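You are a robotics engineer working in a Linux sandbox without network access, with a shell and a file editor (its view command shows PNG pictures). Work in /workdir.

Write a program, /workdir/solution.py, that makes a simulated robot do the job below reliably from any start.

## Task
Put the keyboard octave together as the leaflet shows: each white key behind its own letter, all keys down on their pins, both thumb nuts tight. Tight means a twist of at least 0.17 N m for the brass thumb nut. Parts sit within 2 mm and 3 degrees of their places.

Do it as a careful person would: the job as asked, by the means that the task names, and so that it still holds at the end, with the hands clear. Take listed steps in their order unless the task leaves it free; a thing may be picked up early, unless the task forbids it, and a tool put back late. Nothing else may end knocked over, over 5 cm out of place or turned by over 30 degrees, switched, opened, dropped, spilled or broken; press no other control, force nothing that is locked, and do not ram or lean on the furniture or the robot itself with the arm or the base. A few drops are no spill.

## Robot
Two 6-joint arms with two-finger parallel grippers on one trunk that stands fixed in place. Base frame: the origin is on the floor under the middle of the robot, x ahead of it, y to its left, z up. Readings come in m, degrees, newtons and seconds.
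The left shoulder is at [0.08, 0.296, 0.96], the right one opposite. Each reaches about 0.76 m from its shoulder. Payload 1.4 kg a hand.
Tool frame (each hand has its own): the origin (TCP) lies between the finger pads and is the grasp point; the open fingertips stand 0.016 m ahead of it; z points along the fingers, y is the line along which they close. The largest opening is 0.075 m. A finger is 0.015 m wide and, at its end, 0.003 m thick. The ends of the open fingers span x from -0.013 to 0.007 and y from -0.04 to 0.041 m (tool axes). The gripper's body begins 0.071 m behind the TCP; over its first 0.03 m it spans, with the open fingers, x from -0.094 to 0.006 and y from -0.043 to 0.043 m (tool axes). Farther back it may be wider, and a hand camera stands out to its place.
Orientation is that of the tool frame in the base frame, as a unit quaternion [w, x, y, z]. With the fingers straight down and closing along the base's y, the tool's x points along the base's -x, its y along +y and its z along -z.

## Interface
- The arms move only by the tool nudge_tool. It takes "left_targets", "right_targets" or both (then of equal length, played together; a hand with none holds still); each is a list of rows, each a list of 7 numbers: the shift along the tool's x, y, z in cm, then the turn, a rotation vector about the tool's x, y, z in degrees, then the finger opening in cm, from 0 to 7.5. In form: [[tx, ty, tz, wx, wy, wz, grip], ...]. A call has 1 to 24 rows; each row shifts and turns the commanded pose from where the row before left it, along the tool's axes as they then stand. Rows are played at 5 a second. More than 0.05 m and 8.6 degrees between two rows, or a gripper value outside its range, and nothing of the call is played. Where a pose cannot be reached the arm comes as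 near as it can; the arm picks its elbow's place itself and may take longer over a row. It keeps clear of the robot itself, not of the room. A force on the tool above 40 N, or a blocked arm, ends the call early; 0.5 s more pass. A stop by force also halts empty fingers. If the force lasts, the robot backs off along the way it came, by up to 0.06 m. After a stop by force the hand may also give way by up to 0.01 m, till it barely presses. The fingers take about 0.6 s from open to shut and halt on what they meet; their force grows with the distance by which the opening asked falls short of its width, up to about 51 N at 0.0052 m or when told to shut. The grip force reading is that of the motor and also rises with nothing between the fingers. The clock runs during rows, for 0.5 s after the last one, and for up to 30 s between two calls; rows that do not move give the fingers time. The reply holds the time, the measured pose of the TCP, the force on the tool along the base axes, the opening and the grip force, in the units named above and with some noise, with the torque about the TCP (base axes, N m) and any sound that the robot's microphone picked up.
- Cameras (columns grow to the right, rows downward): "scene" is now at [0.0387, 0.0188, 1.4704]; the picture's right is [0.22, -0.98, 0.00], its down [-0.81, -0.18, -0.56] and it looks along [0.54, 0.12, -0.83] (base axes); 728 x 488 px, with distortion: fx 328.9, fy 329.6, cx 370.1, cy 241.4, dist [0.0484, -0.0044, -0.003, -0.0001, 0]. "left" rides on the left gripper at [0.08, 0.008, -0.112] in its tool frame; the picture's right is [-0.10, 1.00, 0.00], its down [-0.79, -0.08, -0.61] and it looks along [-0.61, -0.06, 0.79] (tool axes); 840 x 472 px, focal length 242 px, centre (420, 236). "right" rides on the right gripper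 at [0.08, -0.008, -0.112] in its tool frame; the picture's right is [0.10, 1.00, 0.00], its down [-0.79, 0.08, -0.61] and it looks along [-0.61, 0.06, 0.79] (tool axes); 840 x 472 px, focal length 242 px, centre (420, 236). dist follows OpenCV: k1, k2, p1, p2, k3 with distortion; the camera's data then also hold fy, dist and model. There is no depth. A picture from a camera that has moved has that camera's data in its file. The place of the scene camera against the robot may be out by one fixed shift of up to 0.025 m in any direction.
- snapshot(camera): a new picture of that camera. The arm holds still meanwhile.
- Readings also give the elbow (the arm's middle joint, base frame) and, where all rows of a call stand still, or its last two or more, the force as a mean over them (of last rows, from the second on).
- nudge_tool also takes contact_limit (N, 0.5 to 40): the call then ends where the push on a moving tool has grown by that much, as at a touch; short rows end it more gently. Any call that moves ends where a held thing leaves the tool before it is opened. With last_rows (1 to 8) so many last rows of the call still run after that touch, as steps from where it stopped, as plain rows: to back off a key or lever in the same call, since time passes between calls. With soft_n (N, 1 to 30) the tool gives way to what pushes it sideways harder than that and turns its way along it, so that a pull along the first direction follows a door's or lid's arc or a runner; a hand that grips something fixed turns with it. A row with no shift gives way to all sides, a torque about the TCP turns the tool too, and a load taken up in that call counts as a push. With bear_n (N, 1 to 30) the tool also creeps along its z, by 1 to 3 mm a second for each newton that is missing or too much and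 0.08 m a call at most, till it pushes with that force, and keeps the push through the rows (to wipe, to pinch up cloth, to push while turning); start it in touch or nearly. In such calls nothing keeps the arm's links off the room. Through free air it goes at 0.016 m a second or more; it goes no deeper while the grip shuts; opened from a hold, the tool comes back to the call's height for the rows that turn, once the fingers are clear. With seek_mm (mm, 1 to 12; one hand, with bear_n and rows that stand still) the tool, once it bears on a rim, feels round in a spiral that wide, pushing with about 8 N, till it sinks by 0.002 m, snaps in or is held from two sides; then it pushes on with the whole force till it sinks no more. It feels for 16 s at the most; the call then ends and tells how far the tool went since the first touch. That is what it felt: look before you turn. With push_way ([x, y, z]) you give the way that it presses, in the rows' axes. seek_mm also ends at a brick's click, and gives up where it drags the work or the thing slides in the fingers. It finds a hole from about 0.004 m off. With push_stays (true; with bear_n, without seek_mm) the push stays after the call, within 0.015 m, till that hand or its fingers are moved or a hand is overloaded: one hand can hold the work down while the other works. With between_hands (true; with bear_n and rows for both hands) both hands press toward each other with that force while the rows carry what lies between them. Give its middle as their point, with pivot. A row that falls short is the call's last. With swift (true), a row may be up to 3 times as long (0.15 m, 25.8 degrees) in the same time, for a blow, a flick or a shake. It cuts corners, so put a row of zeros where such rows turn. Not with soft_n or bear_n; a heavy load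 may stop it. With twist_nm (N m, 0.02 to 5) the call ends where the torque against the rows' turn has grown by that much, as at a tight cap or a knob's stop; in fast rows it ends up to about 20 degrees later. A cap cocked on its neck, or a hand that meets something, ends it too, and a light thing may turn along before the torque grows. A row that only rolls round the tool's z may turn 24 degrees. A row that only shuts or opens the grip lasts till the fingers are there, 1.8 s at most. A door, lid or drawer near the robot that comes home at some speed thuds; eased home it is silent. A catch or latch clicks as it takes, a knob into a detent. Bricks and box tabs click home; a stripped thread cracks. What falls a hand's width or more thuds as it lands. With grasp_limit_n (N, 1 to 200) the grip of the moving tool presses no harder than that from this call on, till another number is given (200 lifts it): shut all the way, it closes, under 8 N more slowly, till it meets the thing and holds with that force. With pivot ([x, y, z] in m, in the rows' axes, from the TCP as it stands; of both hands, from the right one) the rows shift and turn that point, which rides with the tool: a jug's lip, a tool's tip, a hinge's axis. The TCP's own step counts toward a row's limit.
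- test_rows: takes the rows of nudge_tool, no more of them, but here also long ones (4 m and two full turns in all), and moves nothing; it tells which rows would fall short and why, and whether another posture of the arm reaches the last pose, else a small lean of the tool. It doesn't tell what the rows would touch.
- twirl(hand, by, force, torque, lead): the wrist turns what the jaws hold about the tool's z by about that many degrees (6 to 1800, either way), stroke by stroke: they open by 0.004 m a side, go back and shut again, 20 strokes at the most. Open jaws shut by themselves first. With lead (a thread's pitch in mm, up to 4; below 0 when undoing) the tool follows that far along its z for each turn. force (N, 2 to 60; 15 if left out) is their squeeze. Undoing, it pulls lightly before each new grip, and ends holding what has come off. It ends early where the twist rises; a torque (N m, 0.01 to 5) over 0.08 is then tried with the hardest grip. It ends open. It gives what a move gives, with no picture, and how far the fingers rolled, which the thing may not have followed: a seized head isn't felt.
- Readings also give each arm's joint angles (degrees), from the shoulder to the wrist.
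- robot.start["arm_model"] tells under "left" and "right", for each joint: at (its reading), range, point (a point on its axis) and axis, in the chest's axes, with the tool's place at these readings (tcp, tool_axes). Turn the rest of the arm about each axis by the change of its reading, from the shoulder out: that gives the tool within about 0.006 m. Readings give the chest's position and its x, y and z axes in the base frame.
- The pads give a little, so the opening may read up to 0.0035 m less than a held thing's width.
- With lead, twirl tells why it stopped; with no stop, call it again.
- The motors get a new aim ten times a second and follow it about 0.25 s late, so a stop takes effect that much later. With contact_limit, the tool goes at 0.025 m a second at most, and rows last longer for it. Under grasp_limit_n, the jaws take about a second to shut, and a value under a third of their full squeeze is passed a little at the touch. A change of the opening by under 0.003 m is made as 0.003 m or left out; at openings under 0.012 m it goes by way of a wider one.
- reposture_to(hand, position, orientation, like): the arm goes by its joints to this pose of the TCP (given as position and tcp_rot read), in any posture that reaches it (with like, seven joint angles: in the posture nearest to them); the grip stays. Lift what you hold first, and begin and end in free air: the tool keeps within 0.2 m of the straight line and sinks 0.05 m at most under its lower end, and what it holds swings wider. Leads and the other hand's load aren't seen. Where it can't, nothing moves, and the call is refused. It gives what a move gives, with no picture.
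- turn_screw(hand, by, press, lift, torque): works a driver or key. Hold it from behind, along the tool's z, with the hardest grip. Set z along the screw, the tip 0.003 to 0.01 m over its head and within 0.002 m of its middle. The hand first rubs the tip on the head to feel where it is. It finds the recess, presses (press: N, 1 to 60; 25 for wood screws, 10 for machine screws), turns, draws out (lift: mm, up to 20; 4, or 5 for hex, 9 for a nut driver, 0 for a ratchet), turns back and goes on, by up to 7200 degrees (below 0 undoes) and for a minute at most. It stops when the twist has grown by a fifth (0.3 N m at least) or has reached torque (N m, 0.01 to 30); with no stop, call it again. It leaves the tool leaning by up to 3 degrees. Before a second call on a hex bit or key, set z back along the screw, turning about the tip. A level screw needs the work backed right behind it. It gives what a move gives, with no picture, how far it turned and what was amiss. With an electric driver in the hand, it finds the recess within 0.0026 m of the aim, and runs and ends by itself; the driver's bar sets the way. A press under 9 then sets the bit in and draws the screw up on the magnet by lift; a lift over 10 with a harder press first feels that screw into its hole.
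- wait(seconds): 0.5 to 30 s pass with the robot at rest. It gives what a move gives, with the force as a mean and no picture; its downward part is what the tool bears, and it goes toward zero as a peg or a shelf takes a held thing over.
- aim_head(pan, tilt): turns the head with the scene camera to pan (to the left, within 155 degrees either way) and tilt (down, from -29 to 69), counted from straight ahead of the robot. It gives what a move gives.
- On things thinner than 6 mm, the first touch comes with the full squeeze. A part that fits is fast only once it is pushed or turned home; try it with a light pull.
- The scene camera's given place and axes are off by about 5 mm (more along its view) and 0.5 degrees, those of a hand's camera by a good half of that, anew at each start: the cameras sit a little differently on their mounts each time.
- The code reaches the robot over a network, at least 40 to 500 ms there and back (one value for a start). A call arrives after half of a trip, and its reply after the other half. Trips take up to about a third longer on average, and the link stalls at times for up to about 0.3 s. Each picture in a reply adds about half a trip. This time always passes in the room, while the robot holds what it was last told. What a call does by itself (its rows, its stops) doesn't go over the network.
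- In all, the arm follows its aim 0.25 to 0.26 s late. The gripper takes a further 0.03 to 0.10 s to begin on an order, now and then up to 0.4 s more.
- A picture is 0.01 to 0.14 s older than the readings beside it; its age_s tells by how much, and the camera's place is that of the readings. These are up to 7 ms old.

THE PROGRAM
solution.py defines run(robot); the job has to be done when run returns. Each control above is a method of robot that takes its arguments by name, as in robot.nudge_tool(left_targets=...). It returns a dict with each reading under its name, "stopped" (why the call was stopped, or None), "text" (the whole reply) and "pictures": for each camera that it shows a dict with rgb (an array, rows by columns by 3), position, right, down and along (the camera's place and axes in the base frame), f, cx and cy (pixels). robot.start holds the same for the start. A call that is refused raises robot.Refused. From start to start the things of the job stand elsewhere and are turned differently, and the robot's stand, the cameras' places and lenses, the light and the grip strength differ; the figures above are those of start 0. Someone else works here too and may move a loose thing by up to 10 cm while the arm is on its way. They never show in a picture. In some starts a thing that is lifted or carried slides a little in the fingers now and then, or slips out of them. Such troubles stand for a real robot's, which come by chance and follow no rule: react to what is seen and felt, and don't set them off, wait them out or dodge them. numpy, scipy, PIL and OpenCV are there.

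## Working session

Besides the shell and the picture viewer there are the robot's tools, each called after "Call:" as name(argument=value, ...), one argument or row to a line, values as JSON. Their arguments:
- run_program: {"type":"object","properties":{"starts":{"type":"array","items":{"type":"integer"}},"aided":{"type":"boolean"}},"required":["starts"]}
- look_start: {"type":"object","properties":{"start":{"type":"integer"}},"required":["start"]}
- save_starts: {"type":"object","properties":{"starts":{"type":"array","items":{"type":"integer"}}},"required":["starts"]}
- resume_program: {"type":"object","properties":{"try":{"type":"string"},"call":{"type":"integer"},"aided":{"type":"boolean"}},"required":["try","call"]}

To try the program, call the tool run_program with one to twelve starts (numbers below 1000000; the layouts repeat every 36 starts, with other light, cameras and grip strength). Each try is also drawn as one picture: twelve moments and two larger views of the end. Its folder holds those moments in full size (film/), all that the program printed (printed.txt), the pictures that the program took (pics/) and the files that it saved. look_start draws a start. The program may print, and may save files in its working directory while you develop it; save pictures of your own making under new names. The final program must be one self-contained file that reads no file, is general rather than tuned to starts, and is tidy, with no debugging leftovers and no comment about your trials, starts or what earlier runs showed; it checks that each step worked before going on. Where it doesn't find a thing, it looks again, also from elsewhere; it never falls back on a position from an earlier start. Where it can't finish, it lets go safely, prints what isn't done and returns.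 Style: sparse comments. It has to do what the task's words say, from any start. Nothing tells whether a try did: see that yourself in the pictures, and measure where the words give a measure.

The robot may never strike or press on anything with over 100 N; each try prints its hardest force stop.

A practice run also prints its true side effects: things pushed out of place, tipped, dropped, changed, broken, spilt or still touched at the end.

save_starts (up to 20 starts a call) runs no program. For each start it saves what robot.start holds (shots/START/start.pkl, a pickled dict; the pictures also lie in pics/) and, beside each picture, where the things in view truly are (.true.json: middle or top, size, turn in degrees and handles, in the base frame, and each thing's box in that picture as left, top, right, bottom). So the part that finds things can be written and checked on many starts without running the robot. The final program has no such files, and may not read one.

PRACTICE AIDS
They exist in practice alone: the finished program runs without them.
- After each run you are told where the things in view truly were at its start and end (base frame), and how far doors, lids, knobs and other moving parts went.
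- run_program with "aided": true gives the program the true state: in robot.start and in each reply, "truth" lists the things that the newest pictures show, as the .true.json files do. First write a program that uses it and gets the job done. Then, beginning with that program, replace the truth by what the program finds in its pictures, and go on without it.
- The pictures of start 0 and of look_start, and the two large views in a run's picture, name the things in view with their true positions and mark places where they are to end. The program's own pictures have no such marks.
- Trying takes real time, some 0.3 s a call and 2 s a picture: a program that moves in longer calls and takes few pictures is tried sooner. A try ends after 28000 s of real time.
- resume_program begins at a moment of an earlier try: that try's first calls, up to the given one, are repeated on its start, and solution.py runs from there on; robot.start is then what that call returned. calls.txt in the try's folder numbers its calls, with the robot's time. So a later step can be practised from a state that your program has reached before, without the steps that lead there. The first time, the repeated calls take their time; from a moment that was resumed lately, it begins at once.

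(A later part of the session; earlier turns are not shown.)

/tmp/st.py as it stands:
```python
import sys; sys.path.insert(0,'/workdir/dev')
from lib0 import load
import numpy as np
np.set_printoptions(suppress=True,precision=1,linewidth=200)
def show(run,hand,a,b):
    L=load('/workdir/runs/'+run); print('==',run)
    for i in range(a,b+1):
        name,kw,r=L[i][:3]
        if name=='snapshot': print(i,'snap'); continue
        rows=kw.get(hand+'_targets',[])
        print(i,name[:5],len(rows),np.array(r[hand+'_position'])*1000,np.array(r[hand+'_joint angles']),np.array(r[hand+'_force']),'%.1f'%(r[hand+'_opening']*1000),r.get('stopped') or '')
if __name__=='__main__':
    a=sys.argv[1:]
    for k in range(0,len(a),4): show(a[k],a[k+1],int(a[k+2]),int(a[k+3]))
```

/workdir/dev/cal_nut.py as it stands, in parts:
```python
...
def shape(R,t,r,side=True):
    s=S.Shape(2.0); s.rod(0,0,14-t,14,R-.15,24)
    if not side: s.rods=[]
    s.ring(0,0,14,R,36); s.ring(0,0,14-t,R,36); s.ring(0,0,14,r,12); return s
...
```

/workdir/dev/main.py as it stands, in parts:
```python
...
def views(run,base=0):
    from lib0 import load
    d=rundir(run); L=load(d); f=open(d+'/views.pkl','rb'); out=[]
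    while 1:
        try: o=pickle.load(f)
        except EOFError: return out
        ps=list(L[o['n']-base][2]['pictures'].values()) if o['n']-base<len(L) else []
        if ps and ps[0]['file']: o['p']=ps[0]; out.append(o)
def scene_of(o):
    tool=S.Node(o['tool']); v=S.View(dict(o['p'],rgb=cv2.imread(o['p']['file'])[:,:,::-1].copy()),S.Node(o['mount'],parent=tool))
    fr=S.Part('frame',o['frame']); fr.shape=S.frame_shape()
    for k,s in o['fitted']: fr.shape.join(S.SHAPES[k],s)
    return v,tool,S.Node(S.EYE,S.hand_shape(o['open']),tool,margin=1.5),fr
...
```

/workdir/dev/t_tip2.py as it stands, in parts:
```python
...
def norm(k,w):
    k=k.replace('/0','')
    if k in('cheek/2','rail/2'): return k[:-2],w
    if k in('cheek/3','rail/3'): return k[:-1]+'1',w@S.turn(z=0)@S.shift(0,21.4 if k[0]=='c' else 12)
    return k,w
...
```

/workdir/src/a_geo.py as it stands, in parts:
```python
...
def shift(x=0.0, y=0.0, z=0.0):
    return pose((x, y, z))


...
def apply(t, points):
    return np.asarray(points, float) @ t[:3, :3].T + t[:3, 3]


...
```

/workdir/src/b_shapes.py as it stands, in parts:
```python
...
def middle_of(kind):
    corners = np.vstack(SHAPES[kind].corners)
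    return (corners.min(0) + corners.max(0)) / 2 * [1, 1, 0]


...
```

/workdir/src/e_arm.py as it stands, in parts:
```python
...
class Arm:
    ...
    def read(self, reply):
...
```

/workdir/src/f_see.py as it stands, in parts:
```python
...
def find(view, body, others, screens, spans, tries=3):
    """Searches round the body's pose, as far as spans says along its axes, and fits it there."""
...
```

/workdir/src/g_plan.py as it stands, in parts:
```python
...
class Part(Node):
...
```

```bash
cd /workdir && python /tmp/st.py 038_start83 right 431 435 038_start61 right 443 449 038_start60 left 588 597; f=runs/038_start83/trace.txt; awk '$1>=764 && $1<=870' $f | grep -v "sight=" | cut -c1-110; awk '$1>=910 && $1<=975' runs/038_start93/trace.txt | cut -c1-130 | grep -v "work_down"; python - <<'E'
import cv2,numpy as np,glob
fs=['runs/038_start83/d0432_locate.jpg','runs/038_start61/d0444_locate.jpg','runs/038_start93/d0892_pick.jpg','runs/038_start93/d0904_sight.jpg','runs/038_start93/d0909_sight.jpg','runs/038_start93/d0962_sight.jpg']
ims=[cv2.imread(f) for f in fs]
ims=[cv2.resize(i,None,fx=min(700/i.shape[1],400/i.shape[0]),fy=min(700/i.shape[1],400/i.shape[0])) for i in ims]
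out=np.zeros((1200,1400,3),np.uint8)
for k,i in enumerate(ims): out[k//2*400:k//2*400+i.shape[0],k%2*700:k%2*700+i.shape[1]]=i
cv2.imwrite('/tmp/a.png',out)
E
```

```text
== 038_start83
431 nudge 7 [ 467.2 -281.7  785.1] [  3.8  35.9   0.  103.2  24.2  91.6  -5.1] [ 0.8 -0.5 -0.7] 30.3 
432 snap
433 nudge 7 [ 466.2 -280.9  768.6] [  3.9  37.6   0.  104.9  20.3  91.6  -5.1] [ 1.5 -0.8  0.3] 30.3 
434 nudge 3 [ 466.6 -281.1  769.2] [  3.8  37.5   0.  104.9  20.3  91.5  -5. ] [ 0.7 -0.4 -0.4] 10.2 stopped in row 1 (right hand): the force on the tool passed its limit at 40 N (the readings are from after the stop); the commanded pose is now the measured one
435 repos 0 [ 466.7 -281.2  769.2] [  3.8  37.5   0.  104.9  20.3  91.6  -5. ] [ 0.1 -0.4 -0.6] 11.1 
== 038_start61
443 nudge 6 [ 350.9 -278.3  786.5] [  5.8  14.5   0.  137.3   9.4  96.7  15.4] [ 1.4  0.  -1.3] 30.6 
444 snap
445 nudge 7 [ 349.  -278.5  771.4] [  5.8  17.2   0.  138.8   5.3  96.7  15.4] [-0.3  0.1 -1.5] 30.6 
446 nudge 2 [ 353.7 -279.2  776.1] [  5.7  16.3   0.  138.8   4.9  96.9  15.4] [-0.3 -0.2  0.5] 30.6 
447 nudge 3 [ 351.2 -278.7  772.3] [  5.7  17.    0.  138.8   4.9  96.6  15.3] [ 0.1  0.8 -1.3] 30.6 
448 nudge 3 [ 352.  -278.1  773.5] [  5.8  16.9   0.  138.7   5.   96.5  15.3] [ 0.5 -0.2  0.3] 9.9 stopped in row 1 (right hand): the force on the tool passed its limit at 40 N (the readings are from after the stop); the commanded pose is now the measured one
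449 repos 0 [ 352.1 -277.9  773.6] [  5.8  16.9   0.  138.7   5.   96.6  15.3] [-0.4  0.3 -0.6] 11.4 
== 038_start60
588 nudge 6 [ 406.3 -205.2  798.8] [54.9 77.6  0.  23.6 48.7 86.2 -4.9] [-0.7 -0.4  0.5] 43.8 
589 snap
590 nudge 9 [ 408.4 -211.6  779.6] [55.  80.7  0.  21.8 46.5 86.1 -4.8] [-2.8  3.3 -0.7] 43.8 
591 nudge 4 [ 405.8 -204.3  765.1] [54.9 80.9  0.  24.  45.9 86.5 -4.6] [ 4.5 -6.1  0.6] 43.8 
592 nudge 3 [ 407.5 -209.2  774.1] [55.  80.6  0.  23.2 45.8 86.1 -4.7] [ 3.2 -3.9 -0.1] 43.8 
593 nudge 3 [ 403.5 -204.2  765.1] [55.  80.3  0.  25.3 45.5 86.1 -4.7] [-1.1  3.2  0. ] 43.8 
594 nudge 3 [ 405.8 -203.6  765.9] [54.9 80.4  0.  25.  45.5 86.5 -4.6] [ 3.2 -5.  -0.3] 43.8 
595 nudge 3 [ 405.  -205.1  765.2] [54.9 79.9  0.  26.3 44.4 86.  -4.7] [ 5.9 -9.  -0.6] 43.8 
596 nudge 3 [ 410.8 -211.9  782.8] [54.9 78.8  0.  25.2 44.2 86.1 -4.7] [-0.9  2.2  1.4] 43.8 
597 nudge 3 [ 407.9 -208.9  777.7] [54.9 79.5  0.  24.6 45.3 86.1 -4.7] [-6.7  8.4  1.4] 0.0 
 764 1237   stroke RAISED Stopped('the left arm stopped (stopped in row 9 (left hand): the torque grew by the 
 782 1261   wrench= 0.10 idle 0.05 at -13
 784 1266   stroke= [-0.05 -1.55  1.79 -0.49 -0.09 -0.04] tq -0.02 open 40.2
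 787 1270    STOPPED stopped in row 4 (left hand): the torque grew by the amount asked; the commanded pose is 
 788 1271   stroke RAISED Stopped('the left arm stopped (stopped in row 4 (left hand): the torque grew by the 
 806 1295   wrench= 0.09 idle 0.05 at 9
 808 1300   stroke= [ 0.27 -0.51  1.91 -0.26 -0.04 -0.26] tq -0.07 open 40.5
 809 1300   inspect= [ 0.01  0.06  3.35  0.13  0.13 -0.  ] 1.00
 813 1307    STOPPED stopped in row 7 (left hand): the torque grew by the amount asked; the commanded pose is 
 814 1308   stroke RAISED Stopped('the left arm stopped (stopped in row 7 (left hand): the torque grew by the 
 832 1332   wrench= 0.08 idle 0.05 at -4
 834 1337   stroke= [-0.01 -0.63  2.19 -0.28 -0.13 -0.15] tq -0.04 open 39.6
 835 1337   inspect= [-0.01  0.04  3.17  0.13  0.19  0.  ] 0.98
 841 1351   stroke= [ 0.99 -1.71  0.16 -0.33 -0.37  0.9 ] tq 0.10 open 22.2
 843 1357   stroke= [ 0.45 -0.25  1.32 -0.37  0.08 -0.22] tq -0.06 open 40.2
 848 1364    STOPPED stopped in row 5 (left hand): the torque grew by the amount asked; the commanded pose is 
 849 1365   stroke RAISED Stopped('the left arm stopped (stopped in row 5 (left hand): the torque grew by the 
 867 1389   wrench= 0.24 idle 0.05 at 3
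 869 1394   stroke= [-0.4  -0.25  2.56 -0.42  0.07 -0.23] tq -0.09 open 39.6
 870 1394   inspect= [0.02 0.03 3.08 0.02 0.02 0.  ] 0.99
 910 1559   set_down right
 910 1559    touch_down nut [ 640.95 -100.54  740.      0.     -0.04   20.33]
 912 1563     take_bearings 
 912 1563     take_bearings= [0. 0. 0.] 0.74/46
 914 1568    touch_down= [ 2.23 -0.11 -0.02  0.05 -0.45 -0.06] in hand [-0.92 -0.08 -1.3   0.02 -2.89  0.  ] 0.74
 920 1581  survey= frame [478.72  81.7   -4.3 ] 0.88 nut/2(642,-99,0)0.33 missing []
 920 1581  carry nut/2(642,-99,0)0.33 right cost 0.7 tilt 47 at [0. 0. 1.] -> [ 402. -144. -127.]
 923 1590    locate= 0.49/64 fix [0.6  1.78 2.8 ] yaw -79.7
 923 1590   pick= False
 923 1590  carry= None real 1963
 923 1590  carry nut(642,-99,-79)0.33 right cost 3.1 tilt 28 at [-2.  0.  4.] -> None
 925 1593    locate= 0.90/60 fix [-0.18  2.86  4.35] yaw 20.3
 927 1595    locate= 0.97/56 fix [-0.34  2.93  3.91] yaw 20.3
 937 1608   pick= open 22.4 score 0.62 in hand [-5.06  0.04 -2.37  0.    3.91 -0.  ]
 937 1608   thread nut
 939 1612    sight= [-0.7   1.11 21.79  0.37  0.1   0.34] fr 0.88 held 0.69 [-4.77 -2.4   3.29]
 944 1619    sight= [ 1.3  -0.11 19.14  0.17 -3.63 -0.03] fr 0.85 held 0.67 [-5.12 -1.16 -0.33]
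 949 1626    sight= [ 1.05 -0.06 17.26  0.36 -0.63  0.07] fr 0.87 held 0.66 [-5.11 -1.05 -0.88]
 950 1630    dip= True [-0.91 -0.   11.14  0.41  0.1   0.09]
 952 1632     sight= [ 1.29 -0.51  9.99  0.28 -0.76  0.03] fr 0.87 held 0.74 [-5.18 -0.86 -1.14]
 956 1646     sight= [ 2.23  0.22 10.06  0.02 -1.05  0.15] fr 0.86 held 0.72 [-5.18 -0.8  -1.21]
 960 1659     sight= [-1.88 -0.51  6.16  0.09 -0.01  0.15] fr 0.87 held 0.65 [-5.24 -0.84 -1.  ]
 960 1659   try_nut 
 962 1663    sight= [-2.57 -0.26  4.49  0.28  0.38 -0.05] fr 0.87 held 0.84 [-6.2  -0.22 -0.66]
 965 1668  carry= None real 2125
 965 1668  tighten right tilt 36 110..-40
 967 1671    sight=  fr 0.83
 967 1671   inspect= [ 0.04 -0.04  2.72  0.35  1.89 -0.01] 0.72
 969 1675    sight=  fr 0.86
 969 1675   inspect= [-0.04  0.13  2.1  -0.    0.12  0.  ] 0.77
 975 1692   stroke= [-2.32 -1.06 -0.84 -0.5   0.78  0.7 ] tq 0.09 open 22.4
```

View /tmp/a.png

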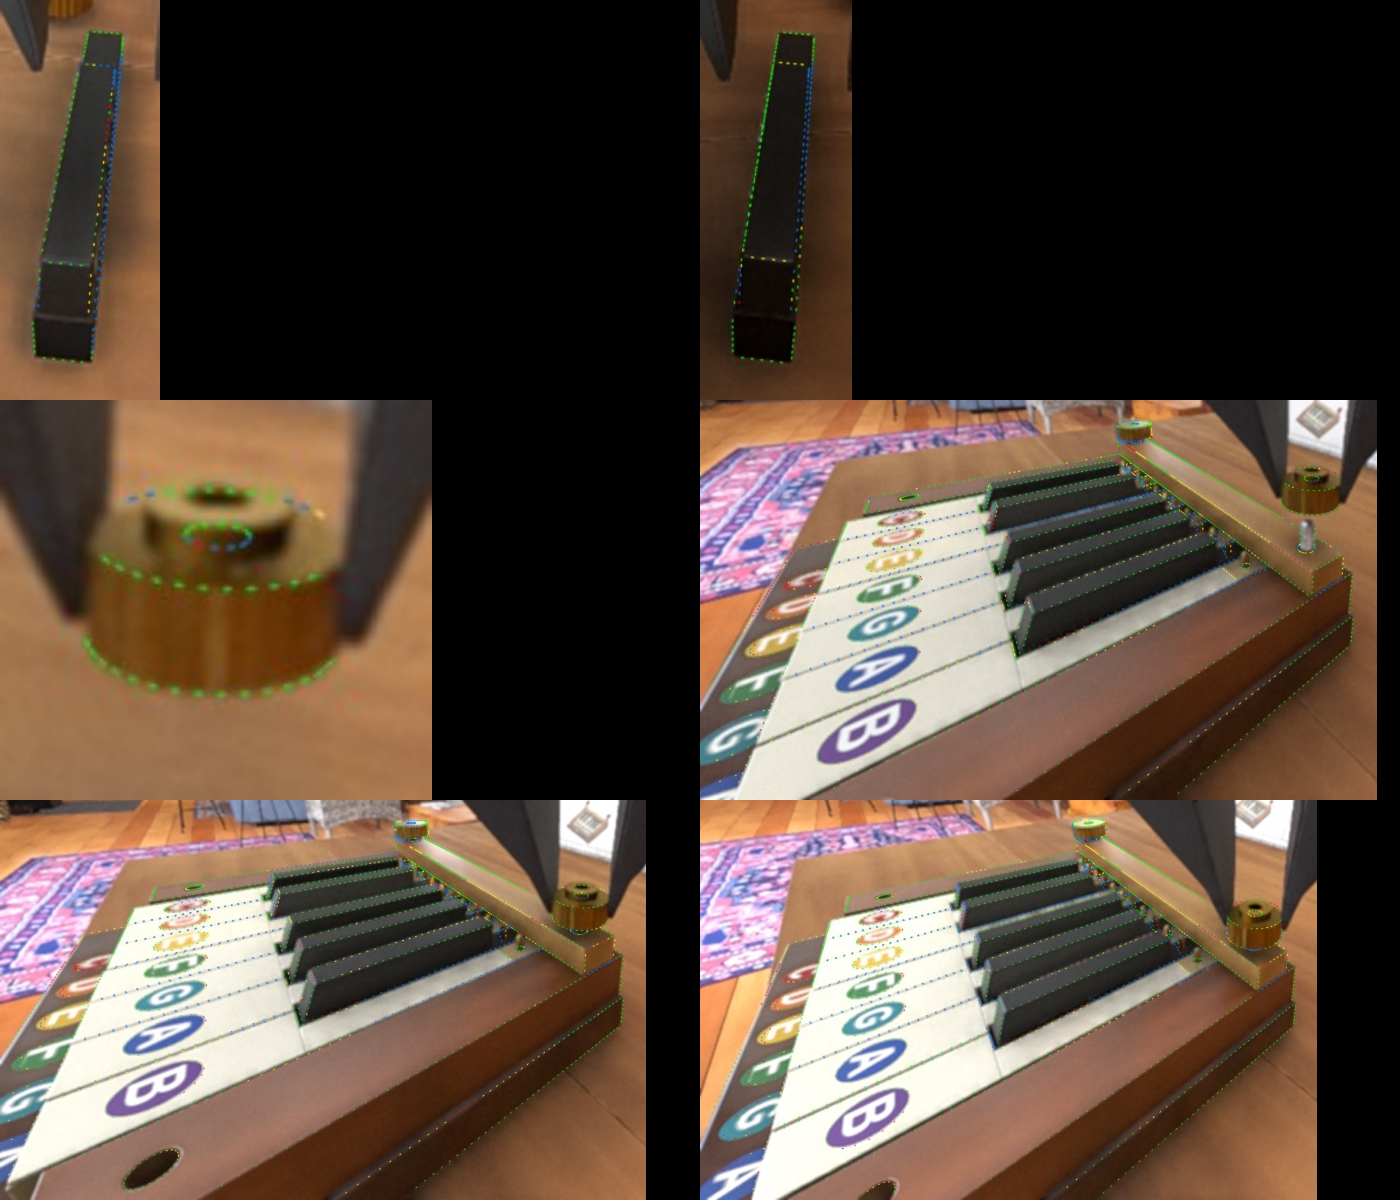

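```bash
cd /workdir && sed -n '/^def nut_shape/,$p' src/b_shapes.py | head -100; cat > /tmp/nu.py <<'E'
exec(open('/workdir/dev/rp.py').read())
for run in sys.argv[1:]:
  for o in views(run):
    if o['what']!='locate': continue
    parts=[S.Part(k,w) for k,w in o['loose']]
    tip=S.apply(o['tool'],S.TIP)
    if not parts: continue
    nut=min(parts,key=lambda p:np.linalg.norm((S.apply(p.world,p.shape.points)-tip)[:,:2],axis=1).min())
    if nut.kind not in('nut','nut/2'): continue
    v,tool,hand,fr=scene_of(o); res=[]
    for k in('nut','nut/2'):
        q=S.Part(k,S.shift(*nut.middle)@S.shift(*-S.middle_of(k))); q.sigma=np.r_[8,8,5.5,np.radians([.4,.4,8])]
        S.find(v,q,[],[hand,fr],[(15,1.25)]*2+[(0,0)]*3+[(0,1.2)]); res.append('%s %.2f/%d z%.1f'%(k,q.score,q.seen,q.local[2,3]-S.TABLE))
    print(run,o['n'],nut.kind,'tilt %d'%np.degrees(np.arccos(-o['tool'][2,2])),*res)
E
(python /tmp/nu.py 38.93 38.83 38.58 38.59 38.60 38.61 > /tmp/n1.txt 2>&1 & python /tmp/nu.py 38.62 38.64 38.65 35.37 35.39 35.45 > /tmp/n2.txt 2>&1; wait); cat /tmp/n1.txt /tmp/n2.txt | cut -c1-100
```

```text
def nut_shape(hub=False):
    """The knurled disc stands on a narrow hub, which shows only when the nut has tipped."""
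    s = Shape(2.0)
    if hub:
        s.rod(0, 0, 0, 4, 6.5, 16)
        s.ring(0, 0, 0, 6.6, 20)
        s.ring(0, 0, 4, 6.6, 20)
    s.rod(0, 0, 4, 14, 11.75, 24)
    s.ring(0, 0, 14, 11.9, 36)
    s.ring(0, 0, 4, 11.9, 36)
    s.ring(0, 0, 14, 2.95, 12)
    return s


def finger_shape(side):
    """In the tool's axes, with the pad at y = 0."""
    s = Shape(2.0)
    at = lambda x, y, z: (x, side * y, z)
    s.line(at(6.2, 3.03, 15.2), at(6.3, 7.7, -11.45))
    s.line(at(6.3, 7.7, -11.45), at(6.61, 20.16, -41.94))
    s.line(at(-7.73, -0.38, 13.02), at(-45.0, 1.9, -29.15))
    s.line(at(5.08, 0.32, 17.15), at(-7.73, -0.38, 13.02))
    s.line(at(5.08, 1.92, 17.15), at(5.08, 0.12, 17.15))
    return s


def hand_shape(opening):
    s = Shape()
    for side in (1, -1):
        at = lambda x, y, z: (x, side * (opening / 2 + y), z)
        waist = [at(6.3, 1, -11.5), at(6.3, 7.7, -11.5), at(-29.5, 1, -11.5), at(-29.5, 7.7, -11.5)]
        s.solid(waist + [at(6, 0, 17), at(6, 2.7, 17), at(-7.7, -0.3, 13), at(-7.7, 3.2, 13)])
        s.solid(waist + [at(7, 2, -62), at(7, 23, -48), at(7, 24, -62), at(-74, 3, -62), at(-74, 24, -62)])
    s.block(-94, 12, -43 - opening / 4, 43 + opening / 4, -101, -57)
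    s.block(-80, -8, -34, 34, -200, -101)
    return s


def leaflet_shape():
    s = Shape(6.0)
    card = [(0, -212, 0), (0, 212, 0), (151, 212, 261), (151, -212, 261)]
    s.loop(card)
    s.solid(card + [(230, -212, 0), (230, 212, 0)])
    return s


def grounded(shape, place, give):
    """This pose, with the shape let down on the table and its ends free to give way by some degrees."""
    centre = np.average([c.mean(0) for c in shape.corners], 0, [ConvexHull(c).volume for c in shape.corners])
    options = [turn(y=pitch) @ place for pitch in np.linspace(-give, give, 71)]
    options = [shift(z=-apply(t, np.vstack(shape.corners))[:, 2].min()) @ t for t in options]
    return min(options, key=lambda t: apply(t, centre)[2])


def tipped_shape(kind):
    """The shape of a tipped part as it lies, and the upright part's pose in it."""
    s, source = Shape(), nut_shape(True) if base(kind) == "nut" else SHAPES[base(kind)]
    rest = grounded(source, turn(x=90 * quarters(kind)), 7.0 * (base(kind) in LETTERS))
    s.join(source, rest)
    return s, rest


def base(kind):
    return kind.partition("/")[0]


def quarters(kind):
    """A kind such as "C/1" is a part that lies rolled by so many quarter turns about its x."""
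    return int(kind.partition("/")[2] or 0)


def faces(name):
    """The kinds that a part may be, by the face that it lies on."""
    return [name] + [kind for kind in TIPPED if base(kind) == name]


def middle_of(kind):
    corners = np.vstack(SHAPES[kind].corners)
    return (corners.min(0) + corners.max(0)) / 2 * [1, 1, 0]


def reversal(kind):
    return shift(*2 * middle_of(kind)) @ turn(z=180)


def righted(kind):
    """The kind after a quarter turn toward upright."""
    return base(kind) + "/1" * (quarters(kind) == 2)


SHAPES = {"black": black_shape(), "cheek": cheek_shape(), "rail": rail_shape(), "nut": nut_shape(),
          "frame": frame_shape(), "leaflet": leaflet_shape(), **{k: white_shape(i) for i, k in enumerate(LETTERS)}}
TIPPED = [f"{key}/{n}" for key in LETTERS for n in (1, 2, 3)] + ["black/1", "black/3", "cheek/1", "rail/1", "nut/1", "nut/2"]
RESTS = {kind: tipped_shape(kind)[1] for kind in TIPPED}
SHAPES.update({kind: tipped_shape(kind)[0] for kind in TIPPED})
LIKENESS = {"cheek": [EYE, shift(DOWEL_X - STUD_X) @ turn(z=180)],
            **{kind: [EYE, reversal(kind)] for kind in ("cheek/1", "rail", "rail/1")},
            **{kind: [turn(z=a) for a in range(0, 360, 20)] for kind in ("nut", "nut/2")}}
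38.93 711 nut tilt 20 nut 0.99/59 z0.1 nut/2 0.72/54 z3.7
38.93 713 nut tilt 20 nut 0.99/59 z-0.0 nut/2 0.75/55 z3.7
38.93 735 nut tilt 19 nut 1.00/59 z0.1 nut/2 0.74/53 z3.5
38.93 737 nut tilt 20 nut 1.00/59 z0.1 nut/2 0.79/53 z3.4
38.93 860 nut tilt 28 nut 1.00/57 z0.4 nut/2 0.77/55 z3.4
38.93 862 nut tilt 27 nut 0.99/55 z0.4 nut/2 0.78/54 z2.6
38.93 878 nut tilt 47 nut 0.75/57 z-0.3 nut/2 0.76/63 z3.3
38.93 880 nut tilt 36 nut 0.98/57 z-0.2 nut/2 0.95/58 z1.5
38.93 882 nut tilt 36 nut 0.73/58 z0.3 nut/2 0.95/59 z2.5
38.93 923 nut tilt 46 nut 0.78/57 z-0.3 nut/2 0.80/60 z2.8
38.93 925 nut tilt 28 nut 0.96/59 z-0.5 nut/2 0.97/54 z1.9
38.93 927 nut tilt 28 nut 0.95/56 z0.2 nut/2 0.92/54 z2.3
38.83 651 nut tilt 35 nut 0.99/59 z-0.3 nut/2 0.70/60 z3.1
38.83 653 nut tilt 35 nut 0.94/56 z0.1 nut/2 0.57/59 z2.1
38.83 994 nut tilt 27 nut 1.00/55 z-0.5 nut/2 0.76/54 z2.9
38.83 996 nut tilt 27 nut 1.00/54 z0.0 nut/2 0.73/53 z2.8
38.58 654 nut tilt 27 nut 0.13/58 z-0.2 nut/2 0.09/54 z0.3
38.58 660 nut tilt 35 nut 0.96/58 z-0.1 nut/2 0.66/54 z3.2
38.58 662 nut tilt 35 nut 0.96/58 z0.1 nut/2 0.64/57 z3.5
38.58 843 nut tilt 19 nut 1.00/59 z0.1 nut/2 0.78/52 z3.3
38.58 845 nut tilt 20 nut 1.00/60 z0.0 nut/2 0.77/54 z3.0
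38.59 790 nut tilt 36 nut 0.99/58 z-0.2 nut/2 0.60/59 z2.5
38.59 792 nut tilt 35 nut 0.93/57 z0.1 nut/2 0.66/61 z3.1
38.59 955 nut tilt 28 nut 1.00/58 z-0.1 nut/2 0.78/57 z3.5
38.59 957 nut tilt 28 nut 1.00/56 z-0.1 nut/2 0.67/56 z3.1
38.60 587 nut tilt 29 nut 1.00/58 z0.3 nut/2 0.71/61 z3.8
38.60 589 nut tilt 28 nut 1.00/60 z0.5 nut/2 0.76/58 z3.5
38.60 606 nut tilt 36 nut 0.98/58 z0.4 nut/2 0.66/57 z2.3
38.60 608 nut tilt 35 nut 0.97/58 z0.1 nut/2 0.60/59 z1.3
38.60 724 nut tilt 27 nut 0.96/61 z-0.1 nut/2 0.73/63 z3.5
38.60 726 nut tilt 27 nut 1.00/59 z0.1 nut/2 0.76/58 z2.9
38.61 730 nut tilt 35 nut 1.00/56 z0.0 nut/2 0.67/59 z2.4
38.61 732 nut tilt 35 nut 1.00/57 z0.1 nut/2 0.59/64 z3.4
38.61 910 nut tilt 19 nut 1.00/55 z-0.0 nut/2 0.78/48 z3.1
38.61 912 nut tilt 19 nut 0.97/58 z0.1 nut/2 0.70/54 z3.2
38.62 682 nut tilt 36 nut 0.97/57 z-0.3 nut/2 0.66/60 z2.7
38.62 684 nut tilt 35 nut 1.00/57 z-0.0 nut/2 0.55/58 z2.4
38.62 859 nut tilt 20 nut 1.00/58 z-0.2 nut/2 0.77/51 z3.3
38.62 861 nut tilt 19 nut 1.00/59 z-0.1 nut/2 0.79/53 z3.3
38.64 591 nut tilt 35 nut 1.00/56 z-0.1 nut/2 0.64/58 z2.3
38.64 593 nut tilt 35 nut 1.00/57 z0.0 nut/2 0.60/63 z2.6
38.64 709 nut tilt 28 nut 0.98/56 z0.0 nut/2 0.78/57 z3.4
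38.64 711 nut tilt 27 nut 1.00/56 z0.1 nut/2 0.71/53 z3.4
38.65 761 nut tilt 27 nut 1.00/57 z-0.0 nut/2 0.73/57 z3.0
38.65 763 nut tilt 27 nut 1.00/56 z-0.0 nut/2 0.69/57 z3.0
38.65 912 nut tilt 28 nut 0.99/57 z0.1 nut/2 0.68/58 z3.8
38.65 914 nut tilt 27 nut 1.00/57 z-0.0 nut/2 0.64/59 z3.4
35.37 716 nut tilt 46 nut 1.00/57 z-0.0 nut/2 0.59/65 z3.3
35.37 718 nut tilt 46 nut 0.95/56 z0.1 nut/2 0.65/58 z3.0
35.37 829 nut tilt 28 nut 1.00/60 z-0.1 nut/2 0.78/59 z3.4
35.37 831 nut tilt 28 nut 1.00/57 z-0.1 nut/2 0.72/57 z3.3
35.39 683 nut tilt 46 nut 1.00/56 z0.0 nut/2 0.57/66 z2.8
35.39 685 nut tilt 46 nut 1.00/57 z-0.0 nut/2 0.57/61 z2.5
35.39 803 nut tilt 42 nut 1.00/58 z-0.0 nut/2 0.58/56 z1.4
35.39 805 nut tilt 42 nut 1.00/57 z-0.1 nut/2 0.64/64 z3.3
35.45 615 nut tilt 46 nut 0.99/56 z-0.1 nut/2 0.63/61 z3.5
35.45 617 nut tilt 46 nut 1.00/55 z0.0 nut/2 0.66/59 z3.5
35.45 732 nut tilt 28 nut 1.00/57 z-0.1 nut/2 0.74/56 z3.0
35.45 734 nut tilt 28 nut 0.97/60 z-0.2 nut/2 0.66/60 z2.9
```

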